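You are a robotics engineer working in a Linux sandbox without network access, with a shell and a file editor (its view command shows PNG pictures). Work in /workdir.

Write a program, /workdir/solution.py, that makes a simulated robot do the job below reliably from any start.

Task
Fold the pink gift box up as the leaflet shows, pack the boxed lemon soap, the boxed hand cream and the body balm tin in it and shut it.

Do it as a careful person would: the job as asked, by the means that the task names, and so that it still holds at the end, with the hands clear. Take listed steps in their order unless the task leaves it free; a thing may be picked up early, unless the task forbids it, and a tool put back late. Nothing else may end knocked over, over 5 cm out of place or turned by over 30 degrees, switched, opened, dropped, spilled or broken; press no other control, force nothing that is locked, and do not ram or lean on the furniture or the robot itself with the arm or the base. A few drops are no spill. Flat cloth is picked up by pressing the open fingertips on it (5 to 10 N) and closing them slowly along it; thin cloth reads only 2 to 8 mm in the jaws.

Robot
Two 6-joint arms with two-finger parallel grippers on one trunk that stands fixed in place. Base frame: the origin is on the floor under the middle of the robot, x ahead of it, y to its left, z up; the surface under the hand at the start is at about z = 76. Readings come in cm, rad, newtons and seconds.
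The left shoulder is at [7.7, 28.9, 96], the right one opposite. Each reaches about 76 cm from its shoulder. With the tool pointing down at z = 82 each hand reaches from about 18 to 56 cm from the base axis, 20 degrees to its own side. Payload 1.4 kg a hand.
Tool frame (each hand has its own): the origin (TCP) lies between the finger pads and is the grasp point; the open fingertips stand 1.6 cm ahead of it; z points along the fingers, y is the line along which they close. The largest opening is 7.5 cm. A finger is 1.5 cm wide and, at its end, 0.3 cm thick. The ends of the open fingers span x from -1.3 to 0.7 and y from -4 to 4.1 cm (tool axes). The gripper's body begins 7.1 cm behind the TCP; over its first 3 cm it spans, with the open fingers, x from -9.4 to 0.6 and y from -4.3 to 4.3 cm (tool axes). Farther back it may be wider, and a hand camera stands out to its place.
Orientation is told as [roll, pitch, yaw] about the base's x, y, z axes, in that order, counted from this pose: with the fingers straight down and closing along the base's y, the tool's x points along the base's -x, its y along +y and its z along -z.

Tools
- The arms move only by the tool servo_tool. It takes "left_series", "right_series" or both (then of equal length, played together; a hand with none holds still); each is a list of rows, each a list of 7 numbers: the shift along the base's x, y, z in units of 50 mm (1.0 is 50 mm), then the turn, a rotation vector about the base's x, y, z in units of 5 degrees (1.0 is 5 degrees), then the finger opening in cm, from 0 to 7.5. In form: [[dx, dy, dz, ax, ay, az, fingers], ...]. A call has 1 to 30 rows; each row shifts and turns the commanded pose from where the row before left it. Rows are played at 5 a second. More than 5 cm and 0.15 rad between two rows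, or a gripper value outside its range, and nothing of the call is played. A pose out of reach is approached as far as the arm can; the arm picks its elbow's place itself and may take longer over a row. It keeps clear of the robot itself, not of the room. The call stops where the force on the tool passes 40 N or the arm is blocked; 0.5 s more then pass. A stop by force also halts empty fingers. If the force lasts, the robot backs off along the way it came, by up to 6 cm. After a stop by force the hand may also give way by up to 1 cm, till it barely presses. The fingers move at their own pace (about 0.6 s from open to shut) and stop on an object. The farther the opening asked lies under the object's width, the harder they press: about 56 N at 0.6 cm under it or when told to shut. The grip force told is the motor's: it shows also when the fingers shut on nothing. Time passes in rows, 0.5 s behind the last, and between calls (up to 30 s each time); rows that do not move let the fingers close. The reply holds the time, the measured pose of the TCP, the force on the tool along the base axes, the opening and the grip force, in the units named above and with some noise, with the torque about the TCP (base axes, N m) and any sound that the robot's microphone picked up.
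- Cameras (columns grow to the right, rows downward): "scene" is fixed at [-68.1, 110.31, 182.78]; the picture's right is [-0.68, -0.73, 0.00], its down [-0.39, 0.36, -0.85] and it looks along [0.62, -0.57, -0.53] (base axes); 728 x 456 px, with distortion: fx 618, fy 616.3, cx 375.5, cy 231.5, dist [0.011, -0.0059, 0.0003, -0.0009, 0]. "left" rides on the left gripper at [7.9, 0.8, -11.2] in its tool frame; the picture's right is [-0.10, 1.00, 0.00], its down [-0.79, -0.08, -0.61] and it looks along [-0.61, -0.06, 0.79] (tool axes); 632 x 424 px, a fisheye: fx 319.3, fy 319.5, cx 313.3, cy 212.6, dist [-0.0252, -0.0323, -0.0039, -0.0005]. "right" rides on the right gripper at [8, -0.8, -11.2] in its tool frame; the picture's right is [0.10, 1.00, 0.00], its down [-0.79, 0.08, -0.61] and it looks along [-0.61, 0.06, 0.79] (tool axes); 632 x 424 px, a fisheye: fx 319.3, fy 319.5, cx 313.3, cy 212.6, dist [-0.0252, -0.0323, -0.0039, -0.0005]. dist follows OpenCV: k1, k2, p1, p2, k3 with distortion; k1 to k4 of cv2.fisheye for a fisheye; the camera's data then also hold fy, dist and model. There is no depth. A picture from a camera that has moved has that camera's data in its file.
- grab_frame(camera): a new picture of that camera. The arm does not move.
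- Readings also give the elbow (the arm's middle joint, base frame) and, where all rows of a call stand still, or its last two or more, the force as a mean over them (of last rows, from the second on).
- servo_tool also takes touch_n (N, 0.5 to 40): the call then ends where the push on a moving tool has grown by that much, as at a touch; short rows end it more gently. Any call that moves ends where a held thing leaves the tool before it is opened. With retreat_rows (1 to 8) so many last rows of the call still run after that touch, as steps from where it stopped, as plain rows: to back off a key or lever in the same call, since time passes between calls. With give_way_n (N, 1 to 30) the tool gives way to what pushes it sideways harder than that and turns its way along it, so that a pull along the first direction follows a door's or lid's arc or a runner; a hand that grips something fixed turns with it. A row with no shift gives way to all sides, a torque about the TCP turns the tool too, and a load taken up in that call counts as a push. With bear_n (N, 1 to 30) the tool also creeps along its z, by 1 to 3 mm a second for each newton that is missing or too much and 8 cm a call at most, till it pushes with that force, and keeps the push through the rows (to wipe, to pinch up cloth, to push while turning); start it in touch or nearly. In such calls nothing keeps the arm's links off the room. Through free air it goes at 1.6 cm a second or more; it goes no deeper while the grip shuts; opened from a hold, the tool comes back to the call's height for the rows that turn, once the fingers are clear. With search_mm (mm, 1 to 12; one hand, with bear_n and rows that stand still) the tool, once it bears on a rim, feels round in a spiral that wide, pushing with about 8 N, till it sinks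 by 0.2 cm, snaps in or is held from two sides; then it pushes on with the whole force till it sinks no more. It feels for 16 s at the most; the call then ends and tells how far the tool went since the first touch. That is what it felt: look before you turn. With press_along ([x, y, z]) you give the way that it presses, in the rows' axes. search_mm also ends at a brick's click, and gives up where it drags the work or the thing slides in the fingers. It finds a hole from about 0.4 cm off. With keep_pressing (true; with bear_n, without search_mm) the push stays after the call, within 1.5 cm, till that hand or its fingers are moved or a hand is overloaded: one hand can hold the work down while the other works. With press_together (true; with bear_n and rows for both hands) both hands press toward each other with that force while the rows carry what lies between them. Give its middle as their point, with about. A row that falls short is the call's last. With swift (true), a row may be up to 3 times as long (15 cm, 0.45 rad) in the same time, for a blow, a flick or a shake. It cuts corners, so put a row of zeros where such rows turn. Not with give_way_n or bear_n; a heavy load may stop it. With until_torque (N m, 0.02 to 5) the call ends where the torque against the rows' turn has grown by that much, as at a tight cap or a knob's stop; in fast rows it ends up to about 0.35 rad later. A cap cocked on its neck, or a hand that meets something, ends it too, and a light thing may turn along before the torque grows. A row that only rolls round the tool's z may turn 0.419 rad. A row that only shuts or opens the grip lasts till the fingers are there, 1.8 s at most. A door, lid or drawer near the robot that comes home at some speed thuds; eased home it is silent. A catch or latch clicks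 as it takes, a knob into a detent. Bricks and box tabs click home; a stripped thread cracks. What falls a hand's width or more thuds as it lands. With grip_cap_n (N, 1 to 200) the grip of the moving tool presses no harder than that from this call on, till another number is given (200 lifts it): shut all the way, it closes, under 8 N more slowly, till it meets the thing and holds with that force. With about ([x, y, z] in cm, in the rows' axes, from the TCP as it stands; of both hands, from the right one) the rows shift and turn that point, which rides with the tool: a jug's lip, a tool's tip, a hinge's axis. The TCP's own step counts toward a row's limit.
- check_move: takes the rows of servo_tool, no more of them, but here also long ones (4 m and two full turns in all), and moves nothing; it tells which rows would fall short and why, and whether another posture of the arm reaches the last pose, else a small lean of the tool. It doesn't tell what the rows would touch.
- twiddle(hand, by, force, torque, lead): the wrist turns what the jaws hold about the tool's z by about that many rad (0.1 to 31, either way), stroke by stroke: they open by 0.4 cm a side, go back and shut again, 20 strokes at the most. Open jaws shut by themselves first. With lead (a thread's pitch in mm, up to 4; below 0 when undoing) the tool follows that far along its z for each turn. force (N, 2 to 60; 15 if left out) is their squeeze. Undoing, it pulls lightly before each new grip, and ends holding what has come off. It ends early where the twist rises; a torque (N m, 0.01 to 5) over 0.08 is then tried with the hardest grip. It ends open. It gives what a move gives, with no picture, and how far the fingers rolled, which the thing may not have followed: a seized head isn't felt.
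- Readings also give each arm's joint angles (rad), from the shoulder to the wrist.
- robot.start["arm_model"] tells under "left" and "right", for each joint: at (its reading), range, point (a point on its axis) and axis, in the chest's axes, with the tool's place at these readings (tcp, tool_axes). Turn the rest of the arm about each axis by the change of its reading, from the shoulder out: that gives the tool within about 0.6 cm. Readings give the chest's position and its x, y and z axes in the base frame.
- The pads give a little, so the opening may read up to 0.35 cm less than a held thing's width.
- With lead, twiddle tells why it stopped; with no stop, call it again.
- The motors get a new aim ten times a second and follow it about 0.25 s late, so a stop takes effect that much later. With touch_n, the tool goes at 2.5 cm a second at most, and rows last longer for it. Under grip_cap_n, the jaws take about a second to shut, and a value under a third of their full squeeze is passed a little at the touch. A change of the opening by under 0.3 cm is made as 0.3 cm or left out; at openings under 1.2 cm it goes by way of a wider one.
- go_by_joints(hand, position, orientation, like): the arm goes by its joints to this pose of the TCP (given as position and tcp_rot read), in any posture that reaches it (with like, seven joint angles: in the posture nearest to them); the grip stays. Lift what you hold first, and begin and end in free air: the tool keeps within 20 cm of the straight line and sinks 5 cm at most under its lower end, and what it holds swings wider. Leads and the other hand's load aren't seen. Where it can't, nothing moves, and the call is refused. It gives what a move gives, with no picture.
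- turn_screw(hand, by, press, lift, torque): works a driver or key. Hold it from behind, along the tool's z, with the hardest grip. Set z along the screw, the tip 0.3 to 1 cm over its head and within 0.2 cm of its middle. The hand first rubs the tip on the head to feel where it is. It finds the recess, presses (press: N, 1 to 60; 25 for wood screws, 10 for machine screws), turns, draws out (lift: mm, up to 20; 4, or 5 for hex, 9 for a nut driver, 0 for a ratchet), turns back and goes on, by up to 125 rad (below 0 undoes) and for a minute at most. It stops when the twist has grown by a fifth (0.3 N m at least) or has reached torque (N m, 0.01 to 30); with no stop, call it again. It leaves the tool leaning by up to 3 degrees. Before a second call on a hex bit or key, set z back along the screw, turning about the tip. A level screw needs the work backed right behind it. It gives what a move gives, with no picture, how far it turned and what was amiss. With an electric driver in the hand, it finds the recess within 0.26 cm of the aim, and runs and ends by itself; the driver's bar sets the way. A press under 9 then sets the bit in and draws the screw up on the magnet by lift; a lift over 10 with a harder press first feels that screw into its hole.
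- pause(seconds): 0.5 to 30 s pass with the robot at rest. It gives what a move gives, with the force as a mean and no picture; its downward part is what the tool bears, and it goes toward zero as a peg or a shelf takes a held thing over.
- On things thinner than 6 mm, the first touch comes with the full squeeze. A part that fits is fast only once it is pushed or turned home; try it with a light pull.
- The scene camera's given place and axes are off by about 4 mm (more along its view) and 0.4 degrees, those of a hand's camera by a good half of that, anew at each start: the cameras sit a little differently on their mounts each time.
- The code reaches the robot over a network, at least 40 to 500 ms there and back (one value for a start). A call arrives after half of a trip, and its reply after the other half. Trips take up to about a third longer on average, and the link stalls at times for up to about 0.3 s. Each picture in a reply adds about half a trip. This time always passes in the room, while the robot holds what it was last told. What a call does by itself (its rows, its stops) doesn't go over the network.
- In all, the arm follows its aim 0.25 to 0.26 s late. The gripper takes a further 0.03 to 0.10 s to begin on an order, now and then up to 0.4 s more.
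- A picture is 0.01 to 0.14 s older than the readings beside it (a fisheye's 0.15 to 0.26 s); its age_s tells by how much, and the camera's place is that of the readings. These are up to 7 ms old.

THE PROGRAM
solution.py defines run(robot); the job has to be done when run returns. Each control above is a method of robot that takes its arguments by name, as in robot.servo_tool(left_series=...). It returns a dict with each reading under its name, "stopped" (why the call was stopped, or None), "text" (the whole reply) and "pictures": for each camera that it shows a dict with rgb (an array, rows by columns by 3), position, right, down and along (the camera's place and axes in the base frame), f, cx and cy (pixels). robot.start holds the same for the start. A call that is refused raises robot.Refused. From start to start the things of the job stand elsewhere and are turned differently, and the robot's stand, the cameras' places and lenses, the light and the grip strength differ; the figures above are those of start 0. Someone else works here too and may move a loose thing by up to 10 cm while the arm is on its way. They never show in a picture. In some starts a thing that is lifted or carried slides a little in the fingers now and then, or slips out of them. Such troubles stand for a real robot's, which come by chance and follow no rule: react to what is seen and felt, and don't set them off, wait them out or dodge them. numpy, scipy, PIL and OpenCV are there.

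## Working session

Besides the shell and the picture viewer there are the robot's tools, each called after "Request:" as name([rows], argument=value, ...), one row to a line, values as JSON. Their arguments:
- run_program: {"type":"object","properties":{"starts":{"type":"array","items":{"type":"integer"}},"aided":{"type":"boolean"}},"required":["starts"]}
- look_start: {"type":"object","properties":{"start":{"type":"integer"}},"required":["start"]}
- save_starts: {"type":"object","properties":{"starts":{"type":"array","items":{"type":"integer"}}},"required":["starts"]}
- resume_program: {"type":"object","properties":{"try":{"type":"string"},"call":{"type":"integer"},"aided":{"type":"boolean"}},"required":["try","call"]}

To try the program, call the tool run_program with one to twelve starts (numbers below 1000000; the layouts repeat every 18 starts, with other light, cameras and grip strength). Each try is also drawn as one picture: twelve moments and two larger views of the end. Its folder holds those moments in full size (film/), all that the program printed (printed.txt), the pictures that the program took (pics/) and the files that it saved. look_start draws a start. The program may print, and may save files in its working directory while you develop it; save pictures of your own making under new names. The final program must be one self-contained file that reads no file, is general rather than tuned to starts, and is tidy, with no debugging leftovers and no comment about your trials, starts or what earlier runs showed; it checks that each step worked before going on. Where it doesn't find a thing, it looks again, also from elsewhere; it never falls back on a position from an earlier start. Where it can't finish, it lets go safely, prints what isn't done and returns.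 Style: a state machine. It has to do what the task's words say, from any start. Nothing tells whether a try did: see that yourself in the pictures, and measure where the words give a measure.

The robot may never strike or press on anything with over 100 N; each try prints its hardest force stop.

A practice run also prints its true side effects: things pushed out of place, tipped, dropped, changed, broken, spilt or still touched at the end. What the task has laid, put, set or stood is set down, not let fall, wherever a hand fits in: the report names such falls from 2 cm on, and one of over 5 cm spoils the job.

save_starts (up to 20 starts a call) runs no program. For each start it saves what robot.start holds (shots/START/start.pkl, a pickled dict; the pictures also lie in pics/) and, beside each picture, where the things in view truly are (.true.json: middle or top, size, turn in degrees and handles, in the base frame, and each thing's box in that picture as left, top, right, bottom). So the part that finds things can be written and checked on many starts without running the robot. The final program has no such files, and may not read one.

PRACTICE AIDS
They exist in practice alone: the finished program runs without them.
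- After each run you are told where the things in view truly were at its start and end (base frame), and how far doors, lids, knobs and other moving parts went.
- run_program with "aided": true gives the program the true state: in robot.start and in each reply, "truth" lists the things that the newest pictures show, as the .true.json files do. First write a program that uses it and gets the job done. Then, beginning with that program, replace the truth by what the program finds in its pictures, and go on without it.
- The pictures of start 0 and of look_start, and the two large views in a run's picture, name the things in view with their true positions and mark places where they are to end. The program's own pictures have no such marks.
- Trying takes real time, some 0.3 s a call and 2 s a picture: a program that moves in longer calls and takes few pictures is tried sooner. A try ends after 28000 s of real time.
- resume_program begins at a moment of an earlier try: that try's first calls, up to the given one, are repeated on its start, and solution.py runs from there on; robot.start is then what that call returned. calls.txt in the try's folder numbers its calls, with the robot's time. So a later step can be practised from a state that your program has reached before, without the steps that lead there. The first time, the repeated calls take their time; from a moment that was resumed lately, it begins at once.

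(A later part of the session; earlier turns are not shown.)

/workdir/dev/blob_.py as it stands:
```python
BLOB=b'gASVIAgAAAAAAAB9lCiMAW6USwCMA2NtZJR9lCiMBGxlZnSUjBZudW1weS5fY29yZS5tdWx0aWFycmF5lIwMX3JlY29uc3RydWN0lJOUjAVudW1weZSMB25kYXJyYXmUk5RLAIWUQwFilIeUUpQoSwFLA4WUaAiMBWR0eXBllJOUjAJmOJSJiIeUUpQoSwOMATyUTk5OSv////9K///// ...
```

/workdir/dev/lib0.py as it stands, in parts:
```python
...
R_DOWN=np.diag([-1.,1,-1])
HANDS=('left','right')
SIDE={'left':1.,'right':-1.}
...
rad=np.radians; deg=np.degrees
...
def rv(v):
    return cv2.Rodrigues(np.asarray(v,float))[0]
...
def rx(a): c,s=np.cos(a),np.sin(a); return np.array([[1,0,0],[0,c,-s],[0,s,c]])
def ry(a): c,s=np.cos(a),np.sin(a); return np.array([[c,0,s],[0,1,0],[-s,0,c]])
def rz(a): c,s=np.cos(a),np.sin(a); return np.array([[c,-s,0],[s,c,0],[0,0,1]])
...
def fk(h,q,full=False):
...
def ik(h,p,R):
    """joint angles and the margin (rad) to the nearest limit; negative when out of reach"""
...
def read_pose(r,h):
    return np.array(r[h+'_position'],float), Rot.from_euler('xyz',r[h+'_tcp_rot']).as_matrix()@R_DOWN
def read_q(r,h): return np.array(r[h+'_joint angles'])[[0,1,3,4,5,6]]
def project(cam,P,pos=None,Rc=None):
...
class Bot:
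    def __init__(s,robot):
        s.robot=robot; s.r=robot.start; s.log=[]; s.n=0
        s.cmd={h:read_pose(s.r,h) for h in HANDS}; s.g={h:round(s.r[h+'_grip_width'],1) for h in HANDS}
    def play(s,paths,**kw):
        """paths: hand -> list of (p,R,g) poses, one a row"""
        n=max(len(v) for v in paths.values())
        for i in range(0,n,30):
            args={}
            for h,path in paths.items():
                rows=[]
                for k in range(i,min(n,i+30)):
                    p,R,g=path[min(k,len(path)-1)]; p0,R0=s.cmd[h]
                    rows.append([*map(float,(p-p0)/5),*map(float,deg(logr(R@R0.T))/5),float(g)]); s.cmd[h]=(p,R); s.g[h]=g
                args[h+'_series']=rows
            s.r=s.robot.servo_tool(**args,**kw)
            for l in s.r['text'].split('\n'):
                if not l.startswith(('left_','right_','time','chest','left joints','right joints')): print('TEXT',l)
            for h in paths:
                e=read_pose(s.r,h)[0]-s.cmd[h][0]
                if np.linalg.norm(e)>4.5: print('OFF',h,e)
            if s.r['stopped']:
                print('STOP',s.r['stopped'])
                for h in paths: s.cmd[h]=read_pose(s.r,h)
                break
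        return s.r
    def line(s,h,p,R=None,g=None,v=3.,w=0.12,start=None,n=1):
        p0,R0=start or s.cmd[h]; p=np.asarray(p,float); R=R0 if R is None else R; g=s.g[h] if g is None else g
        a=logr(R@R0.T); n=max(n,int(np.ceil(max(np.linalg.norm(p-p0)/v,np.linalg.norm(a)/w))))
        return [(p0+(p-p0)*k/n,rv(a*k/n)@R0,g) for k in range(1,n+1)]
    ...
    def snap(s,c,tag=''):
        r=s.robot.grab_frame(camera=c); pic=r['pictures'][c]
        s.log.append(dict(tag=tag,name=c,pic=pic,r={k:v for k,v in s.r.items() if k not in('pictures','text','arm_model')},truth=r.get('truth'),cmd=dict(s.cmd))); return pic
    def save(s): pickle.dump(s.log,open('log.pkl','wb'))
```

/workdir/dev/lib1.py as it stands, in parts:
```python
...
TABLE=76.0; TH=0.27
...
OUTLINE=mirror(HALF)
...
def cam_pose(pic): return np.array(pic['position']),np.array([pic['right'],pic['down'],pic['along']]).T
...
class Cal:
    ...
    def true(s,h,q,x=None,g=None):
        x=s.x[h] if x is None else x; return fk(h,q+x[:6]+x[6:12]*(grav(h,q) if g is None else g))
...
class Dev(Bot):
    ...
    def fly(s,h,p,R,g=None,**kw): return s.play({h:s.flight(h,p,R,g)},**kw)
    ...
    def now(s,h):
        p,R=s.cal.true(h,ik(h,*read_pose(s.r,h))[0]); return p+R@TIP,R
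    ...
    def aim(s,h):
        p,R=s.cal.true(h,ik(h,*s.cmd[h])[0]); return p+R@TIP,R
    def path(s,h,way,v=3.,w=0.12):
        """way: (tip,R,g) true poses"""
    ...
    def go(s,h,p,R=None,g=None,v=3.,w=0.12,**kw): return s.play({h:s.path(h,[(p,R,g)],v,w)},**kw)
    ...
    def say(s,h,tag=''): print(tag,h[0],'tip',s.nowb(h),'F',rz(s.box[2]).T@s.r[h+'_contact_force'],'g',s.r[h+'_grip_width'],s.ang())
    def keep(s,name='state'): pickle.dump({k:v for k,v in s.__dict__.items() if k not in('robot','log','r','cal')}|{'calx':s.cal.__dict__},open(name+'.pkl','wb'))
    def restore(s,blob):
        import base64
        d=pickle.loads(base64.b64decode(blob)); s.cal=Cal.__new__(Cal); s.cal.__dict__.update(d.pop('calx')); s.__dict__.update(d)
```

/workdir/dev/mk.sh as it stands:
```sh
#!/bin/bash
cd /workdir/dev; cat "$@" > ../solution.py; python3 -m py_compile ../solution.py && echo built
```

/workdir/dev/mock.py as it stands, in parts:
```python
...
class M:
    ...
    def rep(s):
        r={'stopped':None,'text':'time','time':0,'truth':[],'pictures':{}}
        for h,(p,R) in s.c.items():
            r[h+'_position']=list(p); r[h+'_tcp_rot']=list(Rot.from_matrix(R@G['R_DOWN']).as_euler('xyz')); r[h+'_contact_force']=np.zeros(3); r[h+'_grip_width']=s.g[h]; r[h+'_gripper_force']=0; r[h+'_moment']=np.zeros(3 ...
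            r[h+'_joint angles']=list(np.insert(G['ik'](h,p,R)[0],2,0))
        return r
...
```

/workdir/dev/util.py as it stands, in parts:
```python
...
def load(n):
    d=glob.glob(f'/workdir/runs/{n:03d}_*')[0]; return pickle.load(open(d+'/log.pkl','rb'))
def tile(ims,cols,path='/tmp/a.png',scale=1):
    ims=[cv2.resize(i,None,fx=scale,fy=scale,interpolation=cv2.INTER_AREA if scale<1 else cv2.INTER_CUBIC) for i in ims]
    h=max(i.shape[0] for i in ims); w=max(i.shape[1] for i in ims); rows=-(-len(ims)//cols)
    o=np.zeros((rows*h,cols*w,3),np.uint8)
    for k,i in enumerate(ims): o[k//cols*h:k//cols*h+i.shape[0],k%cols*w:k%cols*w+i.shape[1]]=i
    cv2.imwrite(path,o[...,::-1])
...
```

Request:
resume_program(try="007_start5", call=31, aided=true)

```text
start 5: the program ran to its end; ended at 134 s after 44 calls; force stops 0; side effects: gb box is still touched; picture: runs/013_start5/film.png
truly, at the start (base frame, cm): pink gift box middle [35.7, -5.3, 76.1], turned -178.0 degrees; boxed lemon soap middle [58.9, 0.0, 78.3], turned -98.0 degrees; pink gift box inside top [35.7, -5.4, 76.3], turned -178.0 degrees; boxed hand cream middle [56.5, -13.8, 78.3], turned -98.0 degrees; body balm tin middle [54.4, -26.2, 78.2], turned -100.0 degrees; pink gift box right front ear middle [23.5, 5.5, 76.1], turned to -0.0 degrees (shut 90.0, open 0.0); pink gift box back wall middle [36.2, -16.5, 76.1], turned to -0.0 degrees (shut 90.0, open 0.0); pink gift box lid middle [36.6, -27.2, 76.1], turned to 0.0 degrees (shut 90.0, open 0.0); pink gift box front wall middle [35.2, 6.0, 76.1], turned to -0.0 degrees (shut 90.0, open 0.0); pink gift box wall top middle [35.1, 8.8, 76.1], turned to -0.0 degrees (shut 90.0, open 0.0); pink gift box right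 side middle [24.0, -5.8, 76.1], turned to 0.0 degrees (shut 90.0, open 0.0); pink gift box right lid wing middle [26.0, -28.0, 76.1], turned to 0.0 degrees (shut 90.0, open 0.0); pink gift box right back ear middle [24.5, -16.9, 76.1], turned to 0.0 degrees (shut 90.0, open 0.0); pink gift box inner wall middle [35.0, 11.7, 76.1], turned to -0.0 degrees (shut 90.0, open 0.0); pink gift box left lid wing middle [47.3, -27.0, 76.1], turned to 0.0 degrees (shut 90.0, open 0.0); pink gift box left back ear middle [47.9, -15.9, 76.1], turned to 0.0 degrees (shut 90.0, open 0.0)
truly, at the end (base frame, cm): pink gift box middle [35.9, -5.4, 76.1], turned -177.0 degrees; boxed lemon soap middle [58.9, 0.0, 78.3], turned -98.0 degrees; pink gift box inside top [35.9, -5.6, 76.3], turned -177.0 degrees; boxed hand cream middle [56.5, -13.8, 78.3], turned -98.0 degrees; body balm tin middle [54.4, -26.2, 78.2], turned -100.0 degrees; pink gift box inner wall middle [35.1, 11.4, 77.8], turned to 1.3 degrees (shut 90.0, open 0.0); pink gift box back wall middle [36.4, -16.6, 76.2], turned to 0.2 degrees (shut 90.0, open 0.0); pink gift box wall top middle [35.2, 8.6, 77.2], turned to 1.3 degrees (shut 90.0, open 0.0); pink gift box front wall middle [35.3, 5.8, 76.6], turned to 10.6 degrees (shut 90.0, open 0.0); pink gift box left back ear middle [48.1, -16.0, 76.2], turned to 0.1 degrees (shut 90.0, open 0.0); pink gift box right back ear middle [24.7, -17.1, 76.2], turned to 0.1 degrees (shut 90.0, open 0.0); pink gift box left side middle [47.6, -4.9, 76.2], turned to 0.1 degrees (shut 90.0, open 0.0); pink gift box right side middle [24.1, -6.0, 76.2], turned to 0.1 degrees (shut 90.0, open 0.0); pink gift box left front ear middle [47.0, 6.4, 76.2], turned to -0.0 degrees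 (shut 90.0, open 0.0); pink gift box right front ear middle [23.6, 5.3, 76.2], turned to -0.0 degrees (shut 90.0, open 0.0); pink gift box lid middle [36.9, -27.3, 76.2], turned to -0.2 degrees (shut 90.0, open 0.0)
truly, parts that move: pink gift box right front ear turns from 90 (shut) to 0 (open) degrees: -0 at the start, -0 to -0 on the way, -0 at the end; pink gift box back wall turns from 90 (shut) to 0 (open) degrees: -0 at the start, -0 to 0.2 on the way, 0.2 at the end; pink gift box lid turns from 90 (shut) to 0 (open) degrees: 0 at the start, -0.2 to 0 on the way, -0.2 at the end; pink gift box front wall turns from 90 (shut) to 0 (open) degrees: -0 at the start, -0.1 to 26.7 on the way, 10.6 at the end; pink gift box wall top turns from 90 (shut) to 0 (open) degrees: -0 at the start, -0 to 9.1 on the way, 1.3 at the end; pink gift box right side turns from 90 (shut) to 0 (open) degrees: 0 at the start, 0 to 0.1 on the way, 0.1 at the end; pink gift box right lid wing turns from 90 (shut) to 0 (open) degrees: 0 at the start, 0 to 0 on the way, 0 at the end; pink gift box right back ear turns from 90 (shut) to 0 (open) degrees: 0 at the start, 0 to 0.1 on the way, 0.1 at the end
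[-17.5  -0.5   3. ] [-18.92   0.  ] [-3.56  2.6 ]  b
[-17.5  -1.    3. ] [-18.92  -0.02] [-5.09  4.6 ]  b
[-16.    2.2  35. ] [-18.82   0.78] [-5.34 -0.5 ] iw=1 wt=2 fw=3 b
OFF left [ 0.29  3.94 -2.35]
[-14.    2.2  45. ] [-18.66   0.32] [-11.01   2.4 ] iw=2 wt=2 b
OFF left [ 0.42  5.63 -2.75]
[-12.    2.2  45. ] [-18.4    0.03] [-18.22   4.6 ]  b
[-17.5  -0.5   3. ] [-18.79  -0.06] [-4.26  2.5 ] iw=1 wt=2 b
[-17.5  -4.    3. ] [-18.75  -0.34] [-8.24 21.1 ] iw=1 wt=1 b
[-16.    2.2  35. ] [-18.65   0.75] [-4.68 -1.  ] iw=1 wt=2 fw=4 b
[-14.    2.2  45. ] [-15.37   1.64] [-2.92 -1.1 ] iw=8 wt=9 fw=16 b
[-12.    2.2  45. ] [-13.21   1.7 ] [-2.38  0.6 ] wt=9 iw=8 fw=24 b
[-17.5  -0.5   8. ] [-18.75  -0.13] [-3.38  2.6 ] iw=1 wt=1 fw=8 b
[-17.5  -4.    8. ] [-18.72  -0.36] [-3.98 21.5 ] iw=1 wt=1 fw=8 b
[-16.    2.2  35. ] [-17.19   1.42] [-2.  -1.3] iw=3 wt=3 fw=15 b
[-14.    2.2  45. ] [-15.11   1.91] [-2.14  0.1 ] iw=5 wt=6 fw=21 b
[-12.    2.2  45. ] [-12.93   1.88] [-3.12 -0.7 ] wt=8 iw=7 fw=26 b
[-17.5  -0.5  14. ] [-18.86  -0.1 ] [-3.12  2.4 ] iw=1 wt=1 fw=10 b
[-17.5  -4.   14. ] [-18.18  -0.34] [-4.12 23.5 ] iw=1 wt=1 fw=10 b
[-16.    2.2  35. ] [-16.93   1.45] [-1.02 -1.1 ] iw=3 wt=3 fw=17 b
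[-14.    2.2  45. ] [-15.04   1.94] [-2.44  0.  ] iw=5 wt=5 fw=22 b
[-12.    2.2  45. ] [-12.92   1.8 ] [-2.72 -0.3 ] wt=8 iw=6 fw=27 b
```

```bash
cd /workdir
python3 - <<'EOF'
import json,glob
names={}
for s in range(18):
    T={}
    for f in glob.glob(f'shots/{s}/**/*.true.json',recursive=True):
        d=json.load(open(f)); d=d if isinstance(d,list) else d.get('things',d)
        for t in d: T[t['name']]=t
    print(s,' | '.join(f"{n[:14]} {t.get('centre',t.get('top'))[:2]} {t.get('yaw')}" for n,t in T.items() if not n.startswith('pink gift box ') and 'goal' not in n))
print([t for n,t in T.items() if 'leaf' in n or 'mall' in n])
EOF
```

```text
0 pink gift box [43.7, -10.3] 151.0 | boxed lemon so [68.1, -18.4] 91.0 | boxed hand cre [68.4, -4.4] 91.0 | body balm tin [68.7, 8.0] 89.0
1 pink gift box [25.4, -6.9] 172.0 | boxed lemon so [49.9, 7.8] -89.0 | boxed hand cre [49.7, -6.2] -89.0 | body balm tin [49.4, -18.7] -91.0
2 pink gift box [34.8, 12.8] -177.0 | boxed lemon so [56.8, -17.3] 91.0 | boxed hand cre [57.0, -3.3] 91.0 | body balm tin [57.2, 9.2] 89.0
3 pink gift box [26.9, 4.2] -155.0 | boxed lemon so [50.9, 14.9] -80.0 | boxed hand cre [52.8, 1.1] -80.0 | body balm tin [54.4, -11.3] -82.0
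4 pink gift box [29.9, -6.0] -161.0 | boxed lemon so [55.3, -19.2] 87.0 | boxed hand cre [56.5, -5.3] 87.0 | body balm tin [57.6, 7.2] 85.0
5 pink gift box [35.7, -5.3] -178.0 | boxed lemon so [58.9, 0.0] -98.0 | boxed hand cre [56.5, -13.8] -98.0 | body balm tin [54.4, -26.2] -100.0
6 pink gift box [37.3, -0.8] 165.0 | boxed lemon so [60.7, 3.9] -92.0 | boxed hand cre [59.8, -10.1] -92.0 | body balm tin [59.0, -22.6] -94.0
7 pink gift box [31.6, 9.5] -171.0 | boxed lemon so [56.9, 21.0] -89.0 | boxed hand cre [56.7, 7.0] -89.0 | body balm tin [56.5, -5.5] -91.0
8 pink gift box [38.9, 0.4] 162.0 | boxed lemon so [63.6, 15.7] -98.0 | boxed hand cre [61.3, 1.9] -98.0 | body balm tin [59.1, -10.4] -100.0
9 pink gift box [26.3, 5.5] -175.0 | boxed lemon so [49.7, -7.5] 83.0 | boxed hand cre [52.0, 6.3] 83.0 | body balm tin [54.0, 18.7] 81.0
10 pink gift box [37.6, 6.0] 151.0 | boxed lemon so [62.5, 15.8] -86.0 | boxed hand cre [62.9, 1.8] -86.0 | body balm tin [63.2, -10.7] -88.0
11 pink gift box [30.2, -13.5] -169.0 | boxed lemon so [53.9, 2.3] -89.0 | boxed hand cre [53.7, -11.7] -89.0 | body balm tin [53.5, -24.2] -91.0
12 pink gift box [33.8, -4.4] 158.0 | boxed lemon so [54.6, -5.2] -90.0 | boxed hand cre [54.1, -19.2] -90.0 | body balm tin [53.6, -31.7] -92.0
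13 pink gift box [31.8, 6.3] 156.0 | boxed lemon so [56.9, 12.6] -93.0 | boxed hand cre [55.8, -1.4] -93.0 | body balm tin [54.8, -13.8] -95.0
14 pink gift box [39.0, -9.6] 170.0 | boxed lemon so [61.9, 11.3] -91.0 | boxed hand cre [61.1, -2.7] -91.0 | body balm tin [60.5, -15.2] -93.0
15 pink gift box [35.4, 8.5] 168.0 | boxed lemon so [57.7, 16.4] -92.0 | boxed hand cre [56.7, 2.4] -92.0 | body balm tin [55.9, -10.1] -94.0
16 pink gift box [29.8, -14.9] -160.0 | boxed lemon so [56.6, 7.1] -85.0 | boxed hand cre [57.4, -6.9] -85.0 | body balm tin [58.0, -19.3] -87.0 | gift box leafl [45.3, 37.7] -85.0
17 pink gift box [38.4, -7.7] -173.0 | boxed lemon so [59.6, -1.6] -79.0 | boxed hand cre [61.8, -15.4] -79.0 | body balm tin [63.9, -27.7] -81.0
[]
```

```bash
cd /workdir/dev; cat > top.py <<'EOF'
from util import *
ims=[]
for s in range(18):
    st=pickle.load(open(f'/workdir/shots/{s}/start.pkl','rb'))
    X,Y=np.meshgrid(np.arange(80,0,-0.33),np.arange(55,-65,-0.33),indexing='ij'); P=np.stack([X,Y,0*X+76],-1); out=None
    for c in ('scene','left','right'):
        pic=st['pictures'][c]; uv=project(pic,P).astype(np.float32); im=cv2.remap(pic['rgb'],uv[...,0],uv[...,1],cv2.INTER_LINEAR)
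        if out is None: out=im
        else:
            pos,Rc=cam_pose(pic); front=((P-pos)@Rc)[...,2]>3
            ok=front&(im.mean(2)>55); dark=out.mean(2)<70; near=np.hypot(X-pos[0]-12,Y-pos[1])<30; m=ok&(dark|near); out[m]=im[m]
    for x in (20,40,60): cv2.line(out,(0,int((80-x)/.33)),(8,int((80-x)/.33)),(255,0,0))
    w=np.array([33,0])+OUTLINE*-1; cv2.polylines(out,[np.c_[(55-w[:,1])/.33,(80-w[:,0])/.33].astype(np.int32)],True,(0,0,255))
    cv2.putText(out,str(s),(5,20),0,.7,(255,255,0),2); ims.append(out)
tile(ims,4)
EOF
python3 top.py
```

```text
(no output)
```

View /tmp/a.png

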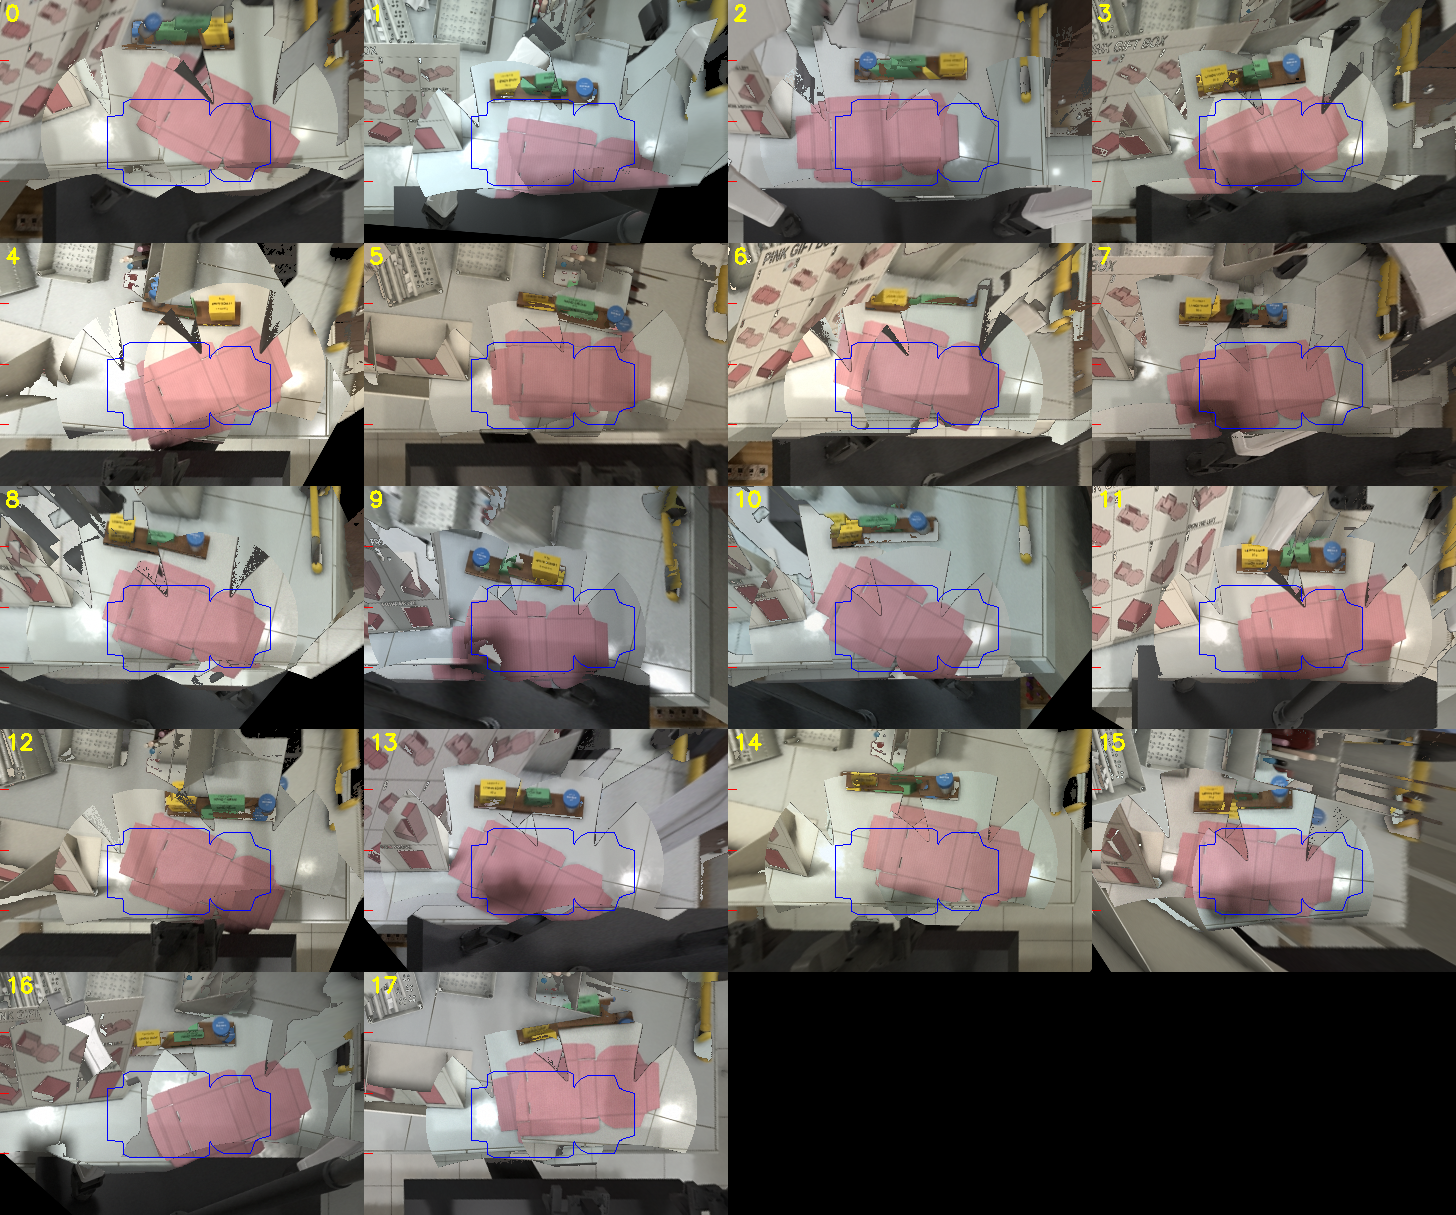

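```bash
cd /workdir/dev; cat > lib2.py <<'EOF'
KH,KV=3.2,7.
def hand(yaw,lu=0,lv=0):
    """turned by yaw, tipped toward +v by lv, then toward +u by lu (deg)"""
    return ry(-rad(lu))@rx(rad(lv))@rz(rad(yaw))@R_DOWN
class D2(Dev):
    def Rw(s): return rz(s.box[2]-np.pi)
    def P(s,p): return np.r_[s.box[:2],TABLE]+s.Rw()@np.asarray(p,float)
    def loc(s,h,off=(0,0,0)): p,R=s.now(h); return s.Rw().T@(p+R@off-np.r_[s.box[:2],TABLE])
    def tb(s):
        b=[t for t in s.r['truth'] if t['name']=='pink gift box']
        return np.r_[b[0]['centre'][:2],rad(b[0]['yaw'])] if b else None
    def sync(s):
        t=s.tb()
        if t is not None: s.box=t+[-0.4,0.5,rad(1.0)]
    def way(s,h,pts,R,off=(0,0,0),g=None,v=1.5,w=0.12):
        out=[]
        for p in pts:
            Ri=R
            if len(p)==2: p,Ri=p
            Ri=s.Rw()@Ri; out.append((s.P(p)-Ri@off,Ri,g))
        return s.path(h,out,v,w)
    def do(s,h,pts,R,off=(0,0,0),g=None,v=1.5,tag=None,**kw):
        s.play({h:s.way(h,pts,R,off,g,v)},**kw)
        if tag is not None: print(tag,h[0],s.loc(h,off),'F',np.round(s.Rw().T@s.r[h+'_contact_force']),s.ang())
    def over(s,h,p,R,off=(0,0,0),g=None): R=s.Rw()@R; s.fly(h,s.P(p)-R@off,R,g)
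    def up(s,h,z=12): p,R=s.now(h); s.go(h,np.r_[p[:2],TABLE+z],R,v=3)
    def hold(s,h,u,v,R,depth=2.5,z0=8):
        s.over(h,[u,v,z0],R,g=0); s.do(h,[[u,v,1.2]],R,v=2.5); s.do(h,[[u,v,-depth]],R,v=0.7)
    def drag(s,h,x,y,psi=0):
        p,R=s.aim(h); T=rz(rad(psi)-(s.box[2]-np.pi)); q=np.r_[x,y,TABLE]+T@(p-np.r_[s.box[:2],TABLE])
        s.go(h,q,T@R,v=1,w=0.05); s.sync(); print('drag',s.ang())
    def ang(s):
        T=s.r['truth']; b=[t for t in T if t['name']=='pink gift box']
        nm=lambda n:''.join({'right':'N','left':'F'}.get(w,w[0]) for w in n[14:].split())
        return ' '.join(sorted(f"{nm(t['name'])}={t['now']:.0f}" for t in T if 'now' in t and abs(t['now'])>=1))+(f" |{b[0]['centre'][0]},{b[0]['centre'][1]},{b[0]['yaw']:.0f},t{b[0]['tilt']:.0f}" if b else '')
def arc(hinge,out,L,a,Fr,Ft,drop=0):
    a=rad(a); er=np.cos(a)*out+[0,0,np.sin(a)]; et=-np.sin(a)*out+[0,0,np.cos(a)]
    return hinge+L*er+(Ft*et-Fr*er)/[KH,KH,KV]-[0,0,drop]
def side(B,h,sg,v):
    R=hand(-90*SIDE[h],-3*sg,-30*SIDE[h]); fy=np.sign(R[0,1]*sg); off=np.array([0.6,3.75*fy,0]); out=np.array([sg,0,0.]); H=np.array([9.15*sg,v,0])
    at=lambda r,z:H+r*out+[0,0,z]
    B.over(h,at(6.3,6),R,off,7.5); B.do(h,[at(6.3,1.5)],R,off,tag='over')
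    B.do(h,[at(6.3,-.7),at(3.6,-.7)],R,off,v=.6,tag='edge'); B.do(h,[at(3.6,-4),at(2.4,-4)],R,off,v=1,tag='press')
    for a in (10,20,30,40,50): B.do(h,[arc(H,out,5.14,a,8,4)],R,off,v=.7,tag=a)
    B.do(h,[at(6.5,3),at(6.5,.8)],R,off,tag='back')
    for a in (30,45,60): B.do(h,[arc(H,out,5.14,a,3,4,1.5)],R,off,v=.7,tag=a)
    for r in (0,-1.2,-2.4): B.do(h,[at(r,3.5)],R,off,v=.7,tag=r)
    B.do(h,[at(3,3.5)],R,off,tag='free'); B.up(h)
EOF
cat > e7.py <<'EOF'
def run(robot):
    B=D2(robot); B.restore(BLOB); B.fly('right',[30,-28,92],R_DOWN)
    B.hold('left',1,3,hand(0,0,-25),1.2); B.drag('left',32,-5)
    B.do('left',[[1,3,-2.5]],hand(0,0,-25),tag='hold')
    side(B,'right',1,-4); B.snap('right')
    B.fly('right',[30,-25,90],R_DOWN)
    B.do('left',[[1,3,-1.2]],hand(0,0,-25)); B.drag('left',39,-5)
    B.do('left',[[-1,3,-2.5]],hand(0,0,-25),tag='hold')
    side(B,'right',-1,-4); B.snap('right'); B.snap('left'); B.snap('scene')
    B.save(); B.keep()
EOF
./mk.sh lib0.py lib1.py lib2.py blob_.py e7.py && python3 mock.py
```

```text
built
mock ok 46 calls
```

Request:
resume_program(try="007_start5", call=31, aided=true)

```text
start 5: the program ran to its end; ended at 130 s after 50 calls; force stops 1, the hardest at 52 N; side effects: none; picture: runs/014_start5/film.png
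truly, at the start (base frame, cm): pink gift box middle [35.7, -5.3, 76.1], turned -178.0 degrees; boxed lemon soap middle [58.9, 0.0, 78.3], turned -98.0 degrees; pink gift box inside top [35.7, -5.4, 76.3], turned -178.0 degrees; boxed hand cream middle [56.5, -13.8, 78.3], turned -98.0 degrees; body balm tin middle [54.4, -26.2, 78.2], turned -100.0 degrees; pink gift box right front ear middle [23.5, 5.5, 76.1], turned to -0.0 degrees (shut 90.0, open 0.0); pink gift box back wall middle [36.2, -16.5, 76.1], turned to -0.0 degrees (shut 90.0, open 0.0); pink gift box lid middle [36.6, -27.2, 76.1], turned to 0.0 degrees (shut 90.0, open 0.0); pink gift box front wall middle [35.2, 6.0, 76.1], turned to -0.0 degrees (shut 90.0, open 0.0); pink gift box wall top middle [35.1, 8.8, 76.1], turned to -0.0 degrees (shut 90.0, open 0.0); pink gift box right side middle [24.0, -5.8, 76.1], turned to 0.0 degrees (shut 90.0, open 0.0); pink gift box right lid wing middle [26.0, -28.0, 76.1], turned to 0.0 degrees (shut 90.0, open 0.0); pink gift box right back ear middle [24.5, -16.9, 76.1], turned to 0.0 degrees (shut 90.0, open 0.0); pink gift box inner wall middle [35.0, 11.7, 76.1], turned to -0.0 degrees (shut 90.0, open 0.0); pink gift box left lid wing middle [47.3, -27.0, 76.1], turned to 0.0 degrees (shut 90.0, open 0.0); pink gift box left back ear middle [47.9, -15.9, 76.1], turned to 0.0 degrees (shut 90.0, open 0.0)
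truly, at the end (base frame, cm): pink gift box middle [37.9, -7.0, 76.2], turned 178.0 degrees; boxed lemon soap middle [58.9, 0.0, 78.3], turned -98.0 degrees; pink gift box inside top [37.9, -7.1, 76.3], turned 178.0 degrees; boxed hand cream middle [56.5, -13.8, 78.3], turned -98.0 degrees; body balm tin middle [54.4, -26.2, 78.2], turned -100.0 degrees; pink gift box front wall middle [38.2, 4.3, 76.2], turned to -0.0 degrees (shut 90.0, open 0.0); pink gift box wall top middle [38.3, 7.1, 76.1], turned to 0.0 degrees (shut 90.0, open 0.0); pink gift box left side middle [49.6, -7.3, 76.2], turned to 0.2 degrees (shut 90.0, open 0.0); pink gift box right side middle [26.2, -6.6, 76.2], turned to 0.2 degrees (shut 90.0, open 0.0); pink gift box left front ear middle [49.9, 4.0, 76.2], turned to 0.0 degrees (shut 90.0, open 0.0); pink gift box inner wall middle [38.4, 10.0, 76.2], turned to 0.0 degrees (shut 90.0, open 0.0); pink gift box right back ear middle [25.9, -17.8, 76.2], turned to 0.4 degrees (shut 90.0, open 0.0); pink gift box right front ear middle [26.5, 4.6, 76.2], turned to 0.0 degrees (shut 90.0, open 0.0); pink gift box back wall middle [37.6, -18.2, 76.2], turned to -0.0 degrees (shut 90.0, open 0.0); pink gift box left back ear middle [49.3, -18.5, 76.2], turned to 0.1 degrees (shut 90.0, open 0.0); gift board middle [56.8, -12.4, 76.5], turned -100.0 degrees
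truly, parts that move: pink gift box right front ear turns from 90 (shut) to 0 (open) degrees: -0 at the start, -0 to -0 on the way, 0 at the end; pink gift box back wall turns from 90 (shut) to 0 (open) degrees: -0 at the start, -0 to 0.1 on the way, -0 at the end; pink gift box lid turns from 90 (shut) to 0 (open) degrees: 0 at the start, 0 to 0 on the way, 0 at the end; pink gift box front wall turns from 90 (shut) to 0 (open) degrees: -0 at the start, -0 to -0 on the way, -0 at the end; pink gift box wall top turns from 90 (shut) to 0 (open) degrees: -0 at the start, -0 to -0 on the way, 0 at the end; pink gift box right side turns from 90 (shut) to 0 (open) degrees: 0 at the start, 0 to 0.2 on the way, 0.2 at the end; pink gift box right lid wing turns from 90 (shut) to 0 (open) degrees: 0 at the start, 0 to 0 on the way, 0 at the end; pink gift box right back ear turns from 90 (shut) to 0 (open) degrees: 0 at the start, 0 to 0.4 on the way, 0.4 at the end
5] F [ 2.  1. -1.]  |35.1,-6.5,-177,t0
45 r [11.44 -4.24  1.72] F [ 2.  0. -1.]  |35.1,-6.5,-177,t0
60 r [10.3  -4.24  2.39] F [ 2. -0. -1.]  |35.1,-6.5,-177,t0
0 r [ 9.26 -4.24  3.03] F [ 3.  0. -1.]  |35.1,-6.5,-177,t0
-1.2 r [ 8.03 -4.21  3.  ] F [ 3. -0. -2.]  |35.1,-6.5,-177,t0
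-2.4 r [ 6.86 -4.18  3.09] F [3. 0. 1.]  |35.1,-6.5,-177,t0
free r [12.2  -3.98  3.68] F [-3. -0.  0.]  |35.1,-6.5,-177,t0
drag  |36.8,-6.5,-179,t0
hold l [1.96 2.13 0.15] F [4. 3. 9.]  |36.5,-7.2,-179,t0
over r [-15.13  -3.9    1.72] F [ 0. -0.  1.]  |36.5,-7.2,-179,t0
edge r [-14.89  -4.11   0.52] F [-11.  -6.  22.]  |36.4,-7.3,-179,t0
TEXT stops so far: 1, the hardest at 52 N
TEXT stopped in row 3 (right hand): the force on the tool passed its limit at 52 N (the readings are from after the stop); the commanded pose is now the measured one
OFF right [-3.69 -0.21  4.54]
STOP stopped in row 3 (right hand): the force on the tool passed its limit at 52 N (the readings are from after the stop); the commanded pose is now the measured one
press r [-15.46  -4.11   0.89] F [-1. -1.  2.]  |36.5,-7.2,-179,t0
TEXT stops so far: 1, the hardest at 52 N
10 r [-11.41  -4.1    0.68] F [-1. -1. -0.]  |36.7,-7.1,-179,t0
TEXT stops so far: 1, the hardest at 52 N
20 r [-11.09  -4.11   1.02] F [-0.  2. -1.]  |36.7,-7.1,-179,t0
TEXT stops so far: 1, the hardest at 52 N
30 r [-10.82  -4.12   1.54] F [-0. -0. -1.]  |36.7,-7.1,-179,t0
TEXT stops so far: 1, the hardest at 52 N
40 r [-10.33  -4.1    2.05] F [-0.  0. -1.]  |36.7,-7.1,-179,t0
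TEXT stops so far: 1, the hardest at 52 N
50 r [-9.79 -4.16  2.47] F [ 0. -0. -2.]  |36.7,-7.1,-179,t0
TEXT stops so far: 1, the hardest at 52 N
back r [-15.03  -3.92   0.5 ] F [-0.  0.  1.]  |36.7,-7.1,-179,t0
TEXT stops so far: 1, the hardest at 52 N
30 r [-11.82  -4.06   0.75] F [-3. -1.  1.]  |37.9,-7.0,178,t0
TEXT stops so far: 1, the hardest at 52 N
45 r [-10.98  -4.17   1.46] F [-0.  0. -1.]  |37.9,-7.0,178,t0
TEXT stops so far: 1, the hardest at 52 N
60 r [-9.81 -4.07  2.3 ] F [-1. -0. -0.]  |37.9,-7.0,178,t0
TEXT stops so far: 1, the hardest at 52 N
0 r [-8.77 -4.13  2.95] F [-2. -1.  0.]  |37.9,-7.0,178,t0
TEXT stops so far: 1, the hardest at 52 N
-1.2 r [-7.64 -4.09  2.92] F [-2. -1. -0.]  |37.9,-7.0,178,t0
TEXT stops so far: 1, the hardest at 52 N
-2.4 r [-6.46 -4.11  2.93] F [-1. -0.  1.]  |37.9,-7.0,178,t0
TEXT stops so far: 1, the hardest at 52 N
free r [-11.73  -4.1    2.69] F [ 2.  1. -0.]  |37.9,-7.0,178,t0
TEXT stops so far: 1, the hardest at 52 N
```

```bash
cd /workdir; head -14 runs/014_start5/printed.txt; cd dev; sed -i "s/'left joints','right joints'))/'left joints','right joints','stops so far','stopped in'))/" lib0.py
```

```text
drag  |35.0,-6.1,-177,t0
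hold l [1.38 2.48 0.03] F [-3.  7. 11.]  |35.1,-6.4,-177,t0
over r [15.78 -4.22  2.14] F [-0. -1.  0.]  |35.1,-6.4,-177,t0
edge r [15.07 -4.03  0.5 ] F [ 4. -1.  3.]  |35.1,-6.4,-177,t0
OFF right [3.3  0.15 4.07]
press r [14.97 -4.08  0.45] F [ 2. -4. 16.]  |35.1,-6.4,-177,t0
10 r [11.79 -4.25  0.63] F [ 1. -0. -2.]  |35.1,-6.4,-177,t0
20 r [11.57 -4.21  1.38] F [ 2.  1. -1.]  |35.1,-6.4,-177,t0
30 r [11.11 -4.21  1.94] F [ 2.  1. -1.]  |35.1,-6.4,-177,t0
40 r [10.72 -4.25  2.49] F [ 2. -0. -0.]  |35.1,-6.4,-177,t0
50 r [10.26 -4.31  2.88] F [ 2. -0. -1.]  |35.1,-6.4,-177,t0
back r [15.98 -4.    1.52] F [-1.  1.  0.]  |35.1,-6.4,-177,t0
30 r [12.24 -4.32  0.85] F [ 2.  1. -1.]  |35.1,-6.5,-177,t0
45 r [11.44 -4.24  1.72] F [ 2.  0. -1.]  |35.1,-6.5,-177,t0
```

View /workdir/runs/014_start5/film.png

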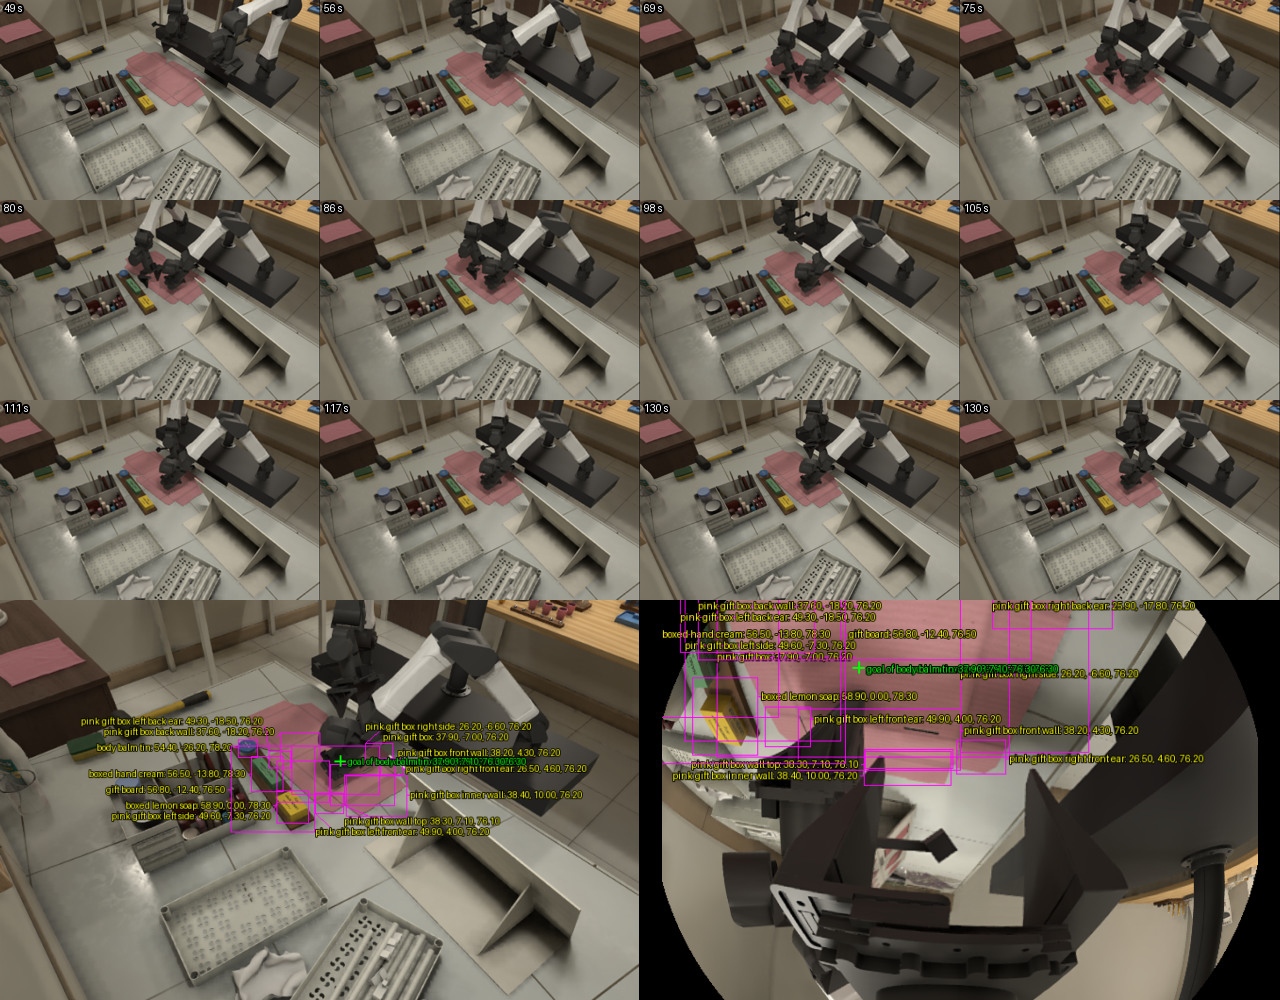

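```bash
cd /workdir/dev; cat > kq.py <<'EOF'
from util import *
D=[]
for n in range(5,15):
    try: L=load(n)
    except Exception: continue
    for e in L:
        for h in HANDS:
            if 'cmd' not in e or h+'_moment' not in e['r']: continue
            q=read_q(e['r'],h); qc=ik(h,*e['cmd'][h])[0]; p,R,P,Z=fk(h,q,True)
            tau=np.cross(Z,(p-P)/100)@np.array(e['r'][h+'_contact_force'])+Z@np.array(e['r'][h+'_moment'])
            D.append(np.r_[qc-q,tau])
D=np.array(D); print(len(D))
for j in range(6):
    ok=np.abs(D[:,j])<0.3; a=np.polyfit(D[ok,j],D[ok,6+j],1); print(j,a,'res',np.std(D[ok,6+j]-np.polyval(a,D[ok,j])),'dq pct deg',deg(np.percentile(D[ok,j],[2,10,50,90,98])))
EOF
python3 kq.py
```

```text
94
0 [-7.71 -0.16] res 0.4474839389924541 dq pct deg [-1.09 -0.11  0.27  1.81  3.36]
1 [-26.56  -0.67] res 1.8725127007332376 dq pct deg [-1.27 -1.    0.46  4.04  8.08]
2 [-14.03  -0.2 ] res 0.8526908127278656 dq pct deg [-1.78 -0.44  0.55  1.61  3.89]
3 [-0.81  0.21] res 0.4306547047337457 dq pct deg [-14.76  -4.5   -0.46   0.56  17.15]
4 [-5.12 -0.05] res 0.24944048117775233 dq pct deg [-8.73 -1.17  0.08  2.09  2.86]
5 [-0.72  0.03] res 0.115703161738826 dq pct deg [-6.51 -0.98  0.19  1.41 10.99]
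```

```bash
cd /workdir/dev; python3 - <<'EOF'
s=open('lib0.py').read()
s=s.replace("s.log=[]; s.n=0","s.log=[]; s.n=0; s.trace=[]")
s=s.replace("            for h in paths:\n                e=read_pose(s.r,h)[0]-s.cmd[h][0]\n                if np.linalg.norm(e)>4.5: print('OFF',h,e)\n","            for h in paths: s.trace.append((h,ik(h,*s.cmd[h])[0],read_q(s.r,h),ik(h,*read_pose(s.r,h))[0],s.r[h+'_contact_force'],s.r[h+'_moment']))\n")
s=s.replace("pickle.dump(s.log,open('log.pkl','wb'))","pickle.dump(s.log,open('log.pkl','wb')); pickle.dump(s.trace,open('trace.pkl','wb'))")
open('lib0.py','w').write(s)
s=open('lib1.py').read().replace("not in('robot','log','r','cal')","not in('robot','log','r','cal','trace')"); open('lib1.py','w').write(s)
EOF
cat > e8.py <<'EOF'
def run(robot):
    B=D2(robot); B.restore(BLOB); rs=np.random.RandomState(0)
    for h,o in (('left','right'),('right','left')):
        B.fly(o,[28,SIDE[o]*26,94],R_DOWN)
        for u,v,R in ((0,24,hand(0,0,-10)),(-8,22,hand(-60,10,-20))):
            if h=='right': v=-18-v; R=np.diag([1,-1,1])@R@np.diag([1,-1,1])
            u-=3; v-=3*SIDE[h]*(h=='left')
            B.over(h,[u,v,5],R,g=0)
            for k in range(6): B.do(h,[np.array([u,v,5])+rs.randn(3)*[1,1,.7]],rv(rs.randn(3)*.05)@R)
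            B.do(h,[[u,v,-1]],R,v=1)
            for k in range(10): B.do(h,[np.array([u,v,-1.5])+rs.uniform(-1,1,3)*[2,2,.7]],rv(rs.randn(3)*.05)@R)
            B.up(h)
    B.save()
EOF
./mk.sh lib0.py lib1.py lib2.py blob_.py e8.py && python3 mock.py
```

```text
built
REACH right [ 25.85 -45.81  81.35] (array([-0.82,  0.16,  2.28,  0.84,  1.16, -2.11]), np.float64(-0.04920744652165476))
mock ok 78 calls
```

Request:
resume_program(try="007_start5", call=31, aided=true)

```text
start 5: the program ran to its end; ended at 158 s after 78 calls; force stops 0; side effects: none; picture: runs/015_start5/film.png
truly, at the start (base frame, cm): pink gift box middle [35.7, -5.3, 76.1], turned -178.0 degrees; boxed lemon soap middle [58.9, 0.0, 78.3], turned -98.0 degrees; pink gift box inside top [35.7, -5.4, 76.3], turned -178.0 degrees; boxed hand cream middle [56.5, -13.8, 78.3], turned -98.0 degrees; body balm tin middle [54.4, -26.2, 78.2], turned -100.0 degrees; pink gift box right front ear middle [23.5, 5.5, 76.1], turned to -0.0 degrees (shut 90.0, open 0.0); pink gift box back wall middle [36.2, -16.5, 76.1], turned to -0.0 degrees (shut 90.0, open 0.0); pink gift box lid middle [36.6, -27.2, 76.1], turned to 0.0 degrees (shut 90.0, open 0.0); pink gift box front wall middle [35.2, 6.0, 76.1], turned to -0.0 degrees (shut 90.0, open 0.0); pink gift box wall top middle [35.1, 8.8, 76.1], turned to -0.0 degrees (shut 90.0, open 0.0); pink gift box right side middle [24.0, -5.8, 76.1], turned to 0.0 degrees (shut 90.0, open 0.0); pink gift box right lid wing middle [26.0, -28.0, 76.1], turned to 0.0 degrees (shut 90.0, open 0.0); pink gift box right back ear middle [24.5, -16.9, 76.1], turned to 0.0 degrees (shut 90.0, open 0.0); pink gift box inner wall middle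 [35.0, 11.7, 76.1], turned to -0.0 degrees (shut 90.0, open 0.0); pink gift box left lid wing middle [47.3, -27.0, 76.1], turned to 0.0 degrees (shut 90.0, open 0.0); pink gift box left back ear middle [47.9, -15.9, 76.1], turned to 0.0 degrees (shut 90.0, open 0.0)
truly, at the end (base frame, cm): pink gift box middle [35.7, -5.3, 76.1], turned -178.0 degrees; boxed lemon soap middle [58.9, 0.0, 78.3], turned -98.0 degrees; pink gift box inside top [35.7, -5.4, 76.3], turned -178.0 degrees; boxed hand cream middle [56.5, -13.8, 78.3], turned -98.0 degrees; body balm tin middle [54.4, -26.2, 78.2], turned -100.0 degrees; pink gift box lid flap middle [37.1, -37.4, 76.1], turned to 0.0 degrees (shut 90.0, open 0.0); pink gift box right lid wing middle [26.0, -28.0, 76.1], turned to 0.0 degrees (shut 90.0, open 0.0); pink gift box lid middle [36.6, -27.2, 76.1], turned to 0.0 degrees (shut 90.0, open 0.0); pink gift box inner wall middle [35.0, 11.7, 76.1], turned to -0.0 degrees (shut 90.0, open 0.0); gift box leaflet middle [45.4, 44.6, 89.3], turned -97.0 degrees; pink gift box wall top middle [35.1, 8.8, 76.1], turned to -0.0 degrees (shut 90.0, open 0.0); pink gift box front wall middle [35.2, 6.0, 76.1], turned to -0.0 degrees (shut 90.0, open 0.0); pink gift box right front ear middle [23.5, 5.5, 76.1], turned to -0.0 degrees (shut 90.0, open 0.0); pink gift box left lid wing middle [47.3, -27.0, 76.1], turned to 0.0 degrees (shut 90.0, open 0.0); pink gift box right back ear middle [24.5, -16.9, 76.1], turned to 0.0 degrees (shut 90.0, open 0.0); pink gift box back wall middle [36.2, -16.5, 76.1], turned to -0.0 degrees (shut 90.0, open 0.0)
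truly, parts that move: pink gift box right front ear turns from 90 (shut) to 0 (open) degrees: -0 at the start, -0 to -0 on the way, -0 at the end; pink gift box back wall turns from 90 (shut) to 0 (open) degrees: -0 at the start, -0 to -0 on the way, -0 at the end; pink gift box lid turns from 90 (shut) to 0 (open) degrees: 0 at the start, 0 to 0 on the way, 0 at the end; pink gift box front wall turns from 90 (shut) to 0 (open) degrees: -0 at the start, -0 to -0 on the way, -0 at the end; pink gift box wall top turns from 90 (shut) to 0 (open) degrees: -0 at the start, -0 to -0 on the way, -0 at the end; pink gift box right side turns from 90 (shut) to 0 (open) degrees: 0 at the start, 0 to 0 on the way, 0 at the end; pink gift box right lid wing turns from 90 (shut) to 0 (open) degrees: 0 at the start, 0 to 0 on the way, 0 at the end; pink gift box right back ear turns from 90 (shut) to 0 (open) degrees: 0 at the start, 0 to 0 on the way, 0 at the end
TEXT left hand out of reach, approached as far as the arm can: row 5 (row 5: the arm would meet the robot's body; short by 0.6 cm and 0.0 rad)
TEXT left hand out of reach, approached as far as the arm can: row 1 (row 1: the arm would meet the robot's body; short by 0.7 cm and 0.035 rad)
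TEXT left hand out of reach, approached as far as the arm can: row 1 (row 1: the arm would meet the robot's body; short by 1.2 cm and 0.07 rad)
REACH right [ 25.85 -45.81  81.35] (array([-0.82,  0.16,  2.28,  0.84,  1.16, -2.11]), np.float64(-0.04920744652165476))
```

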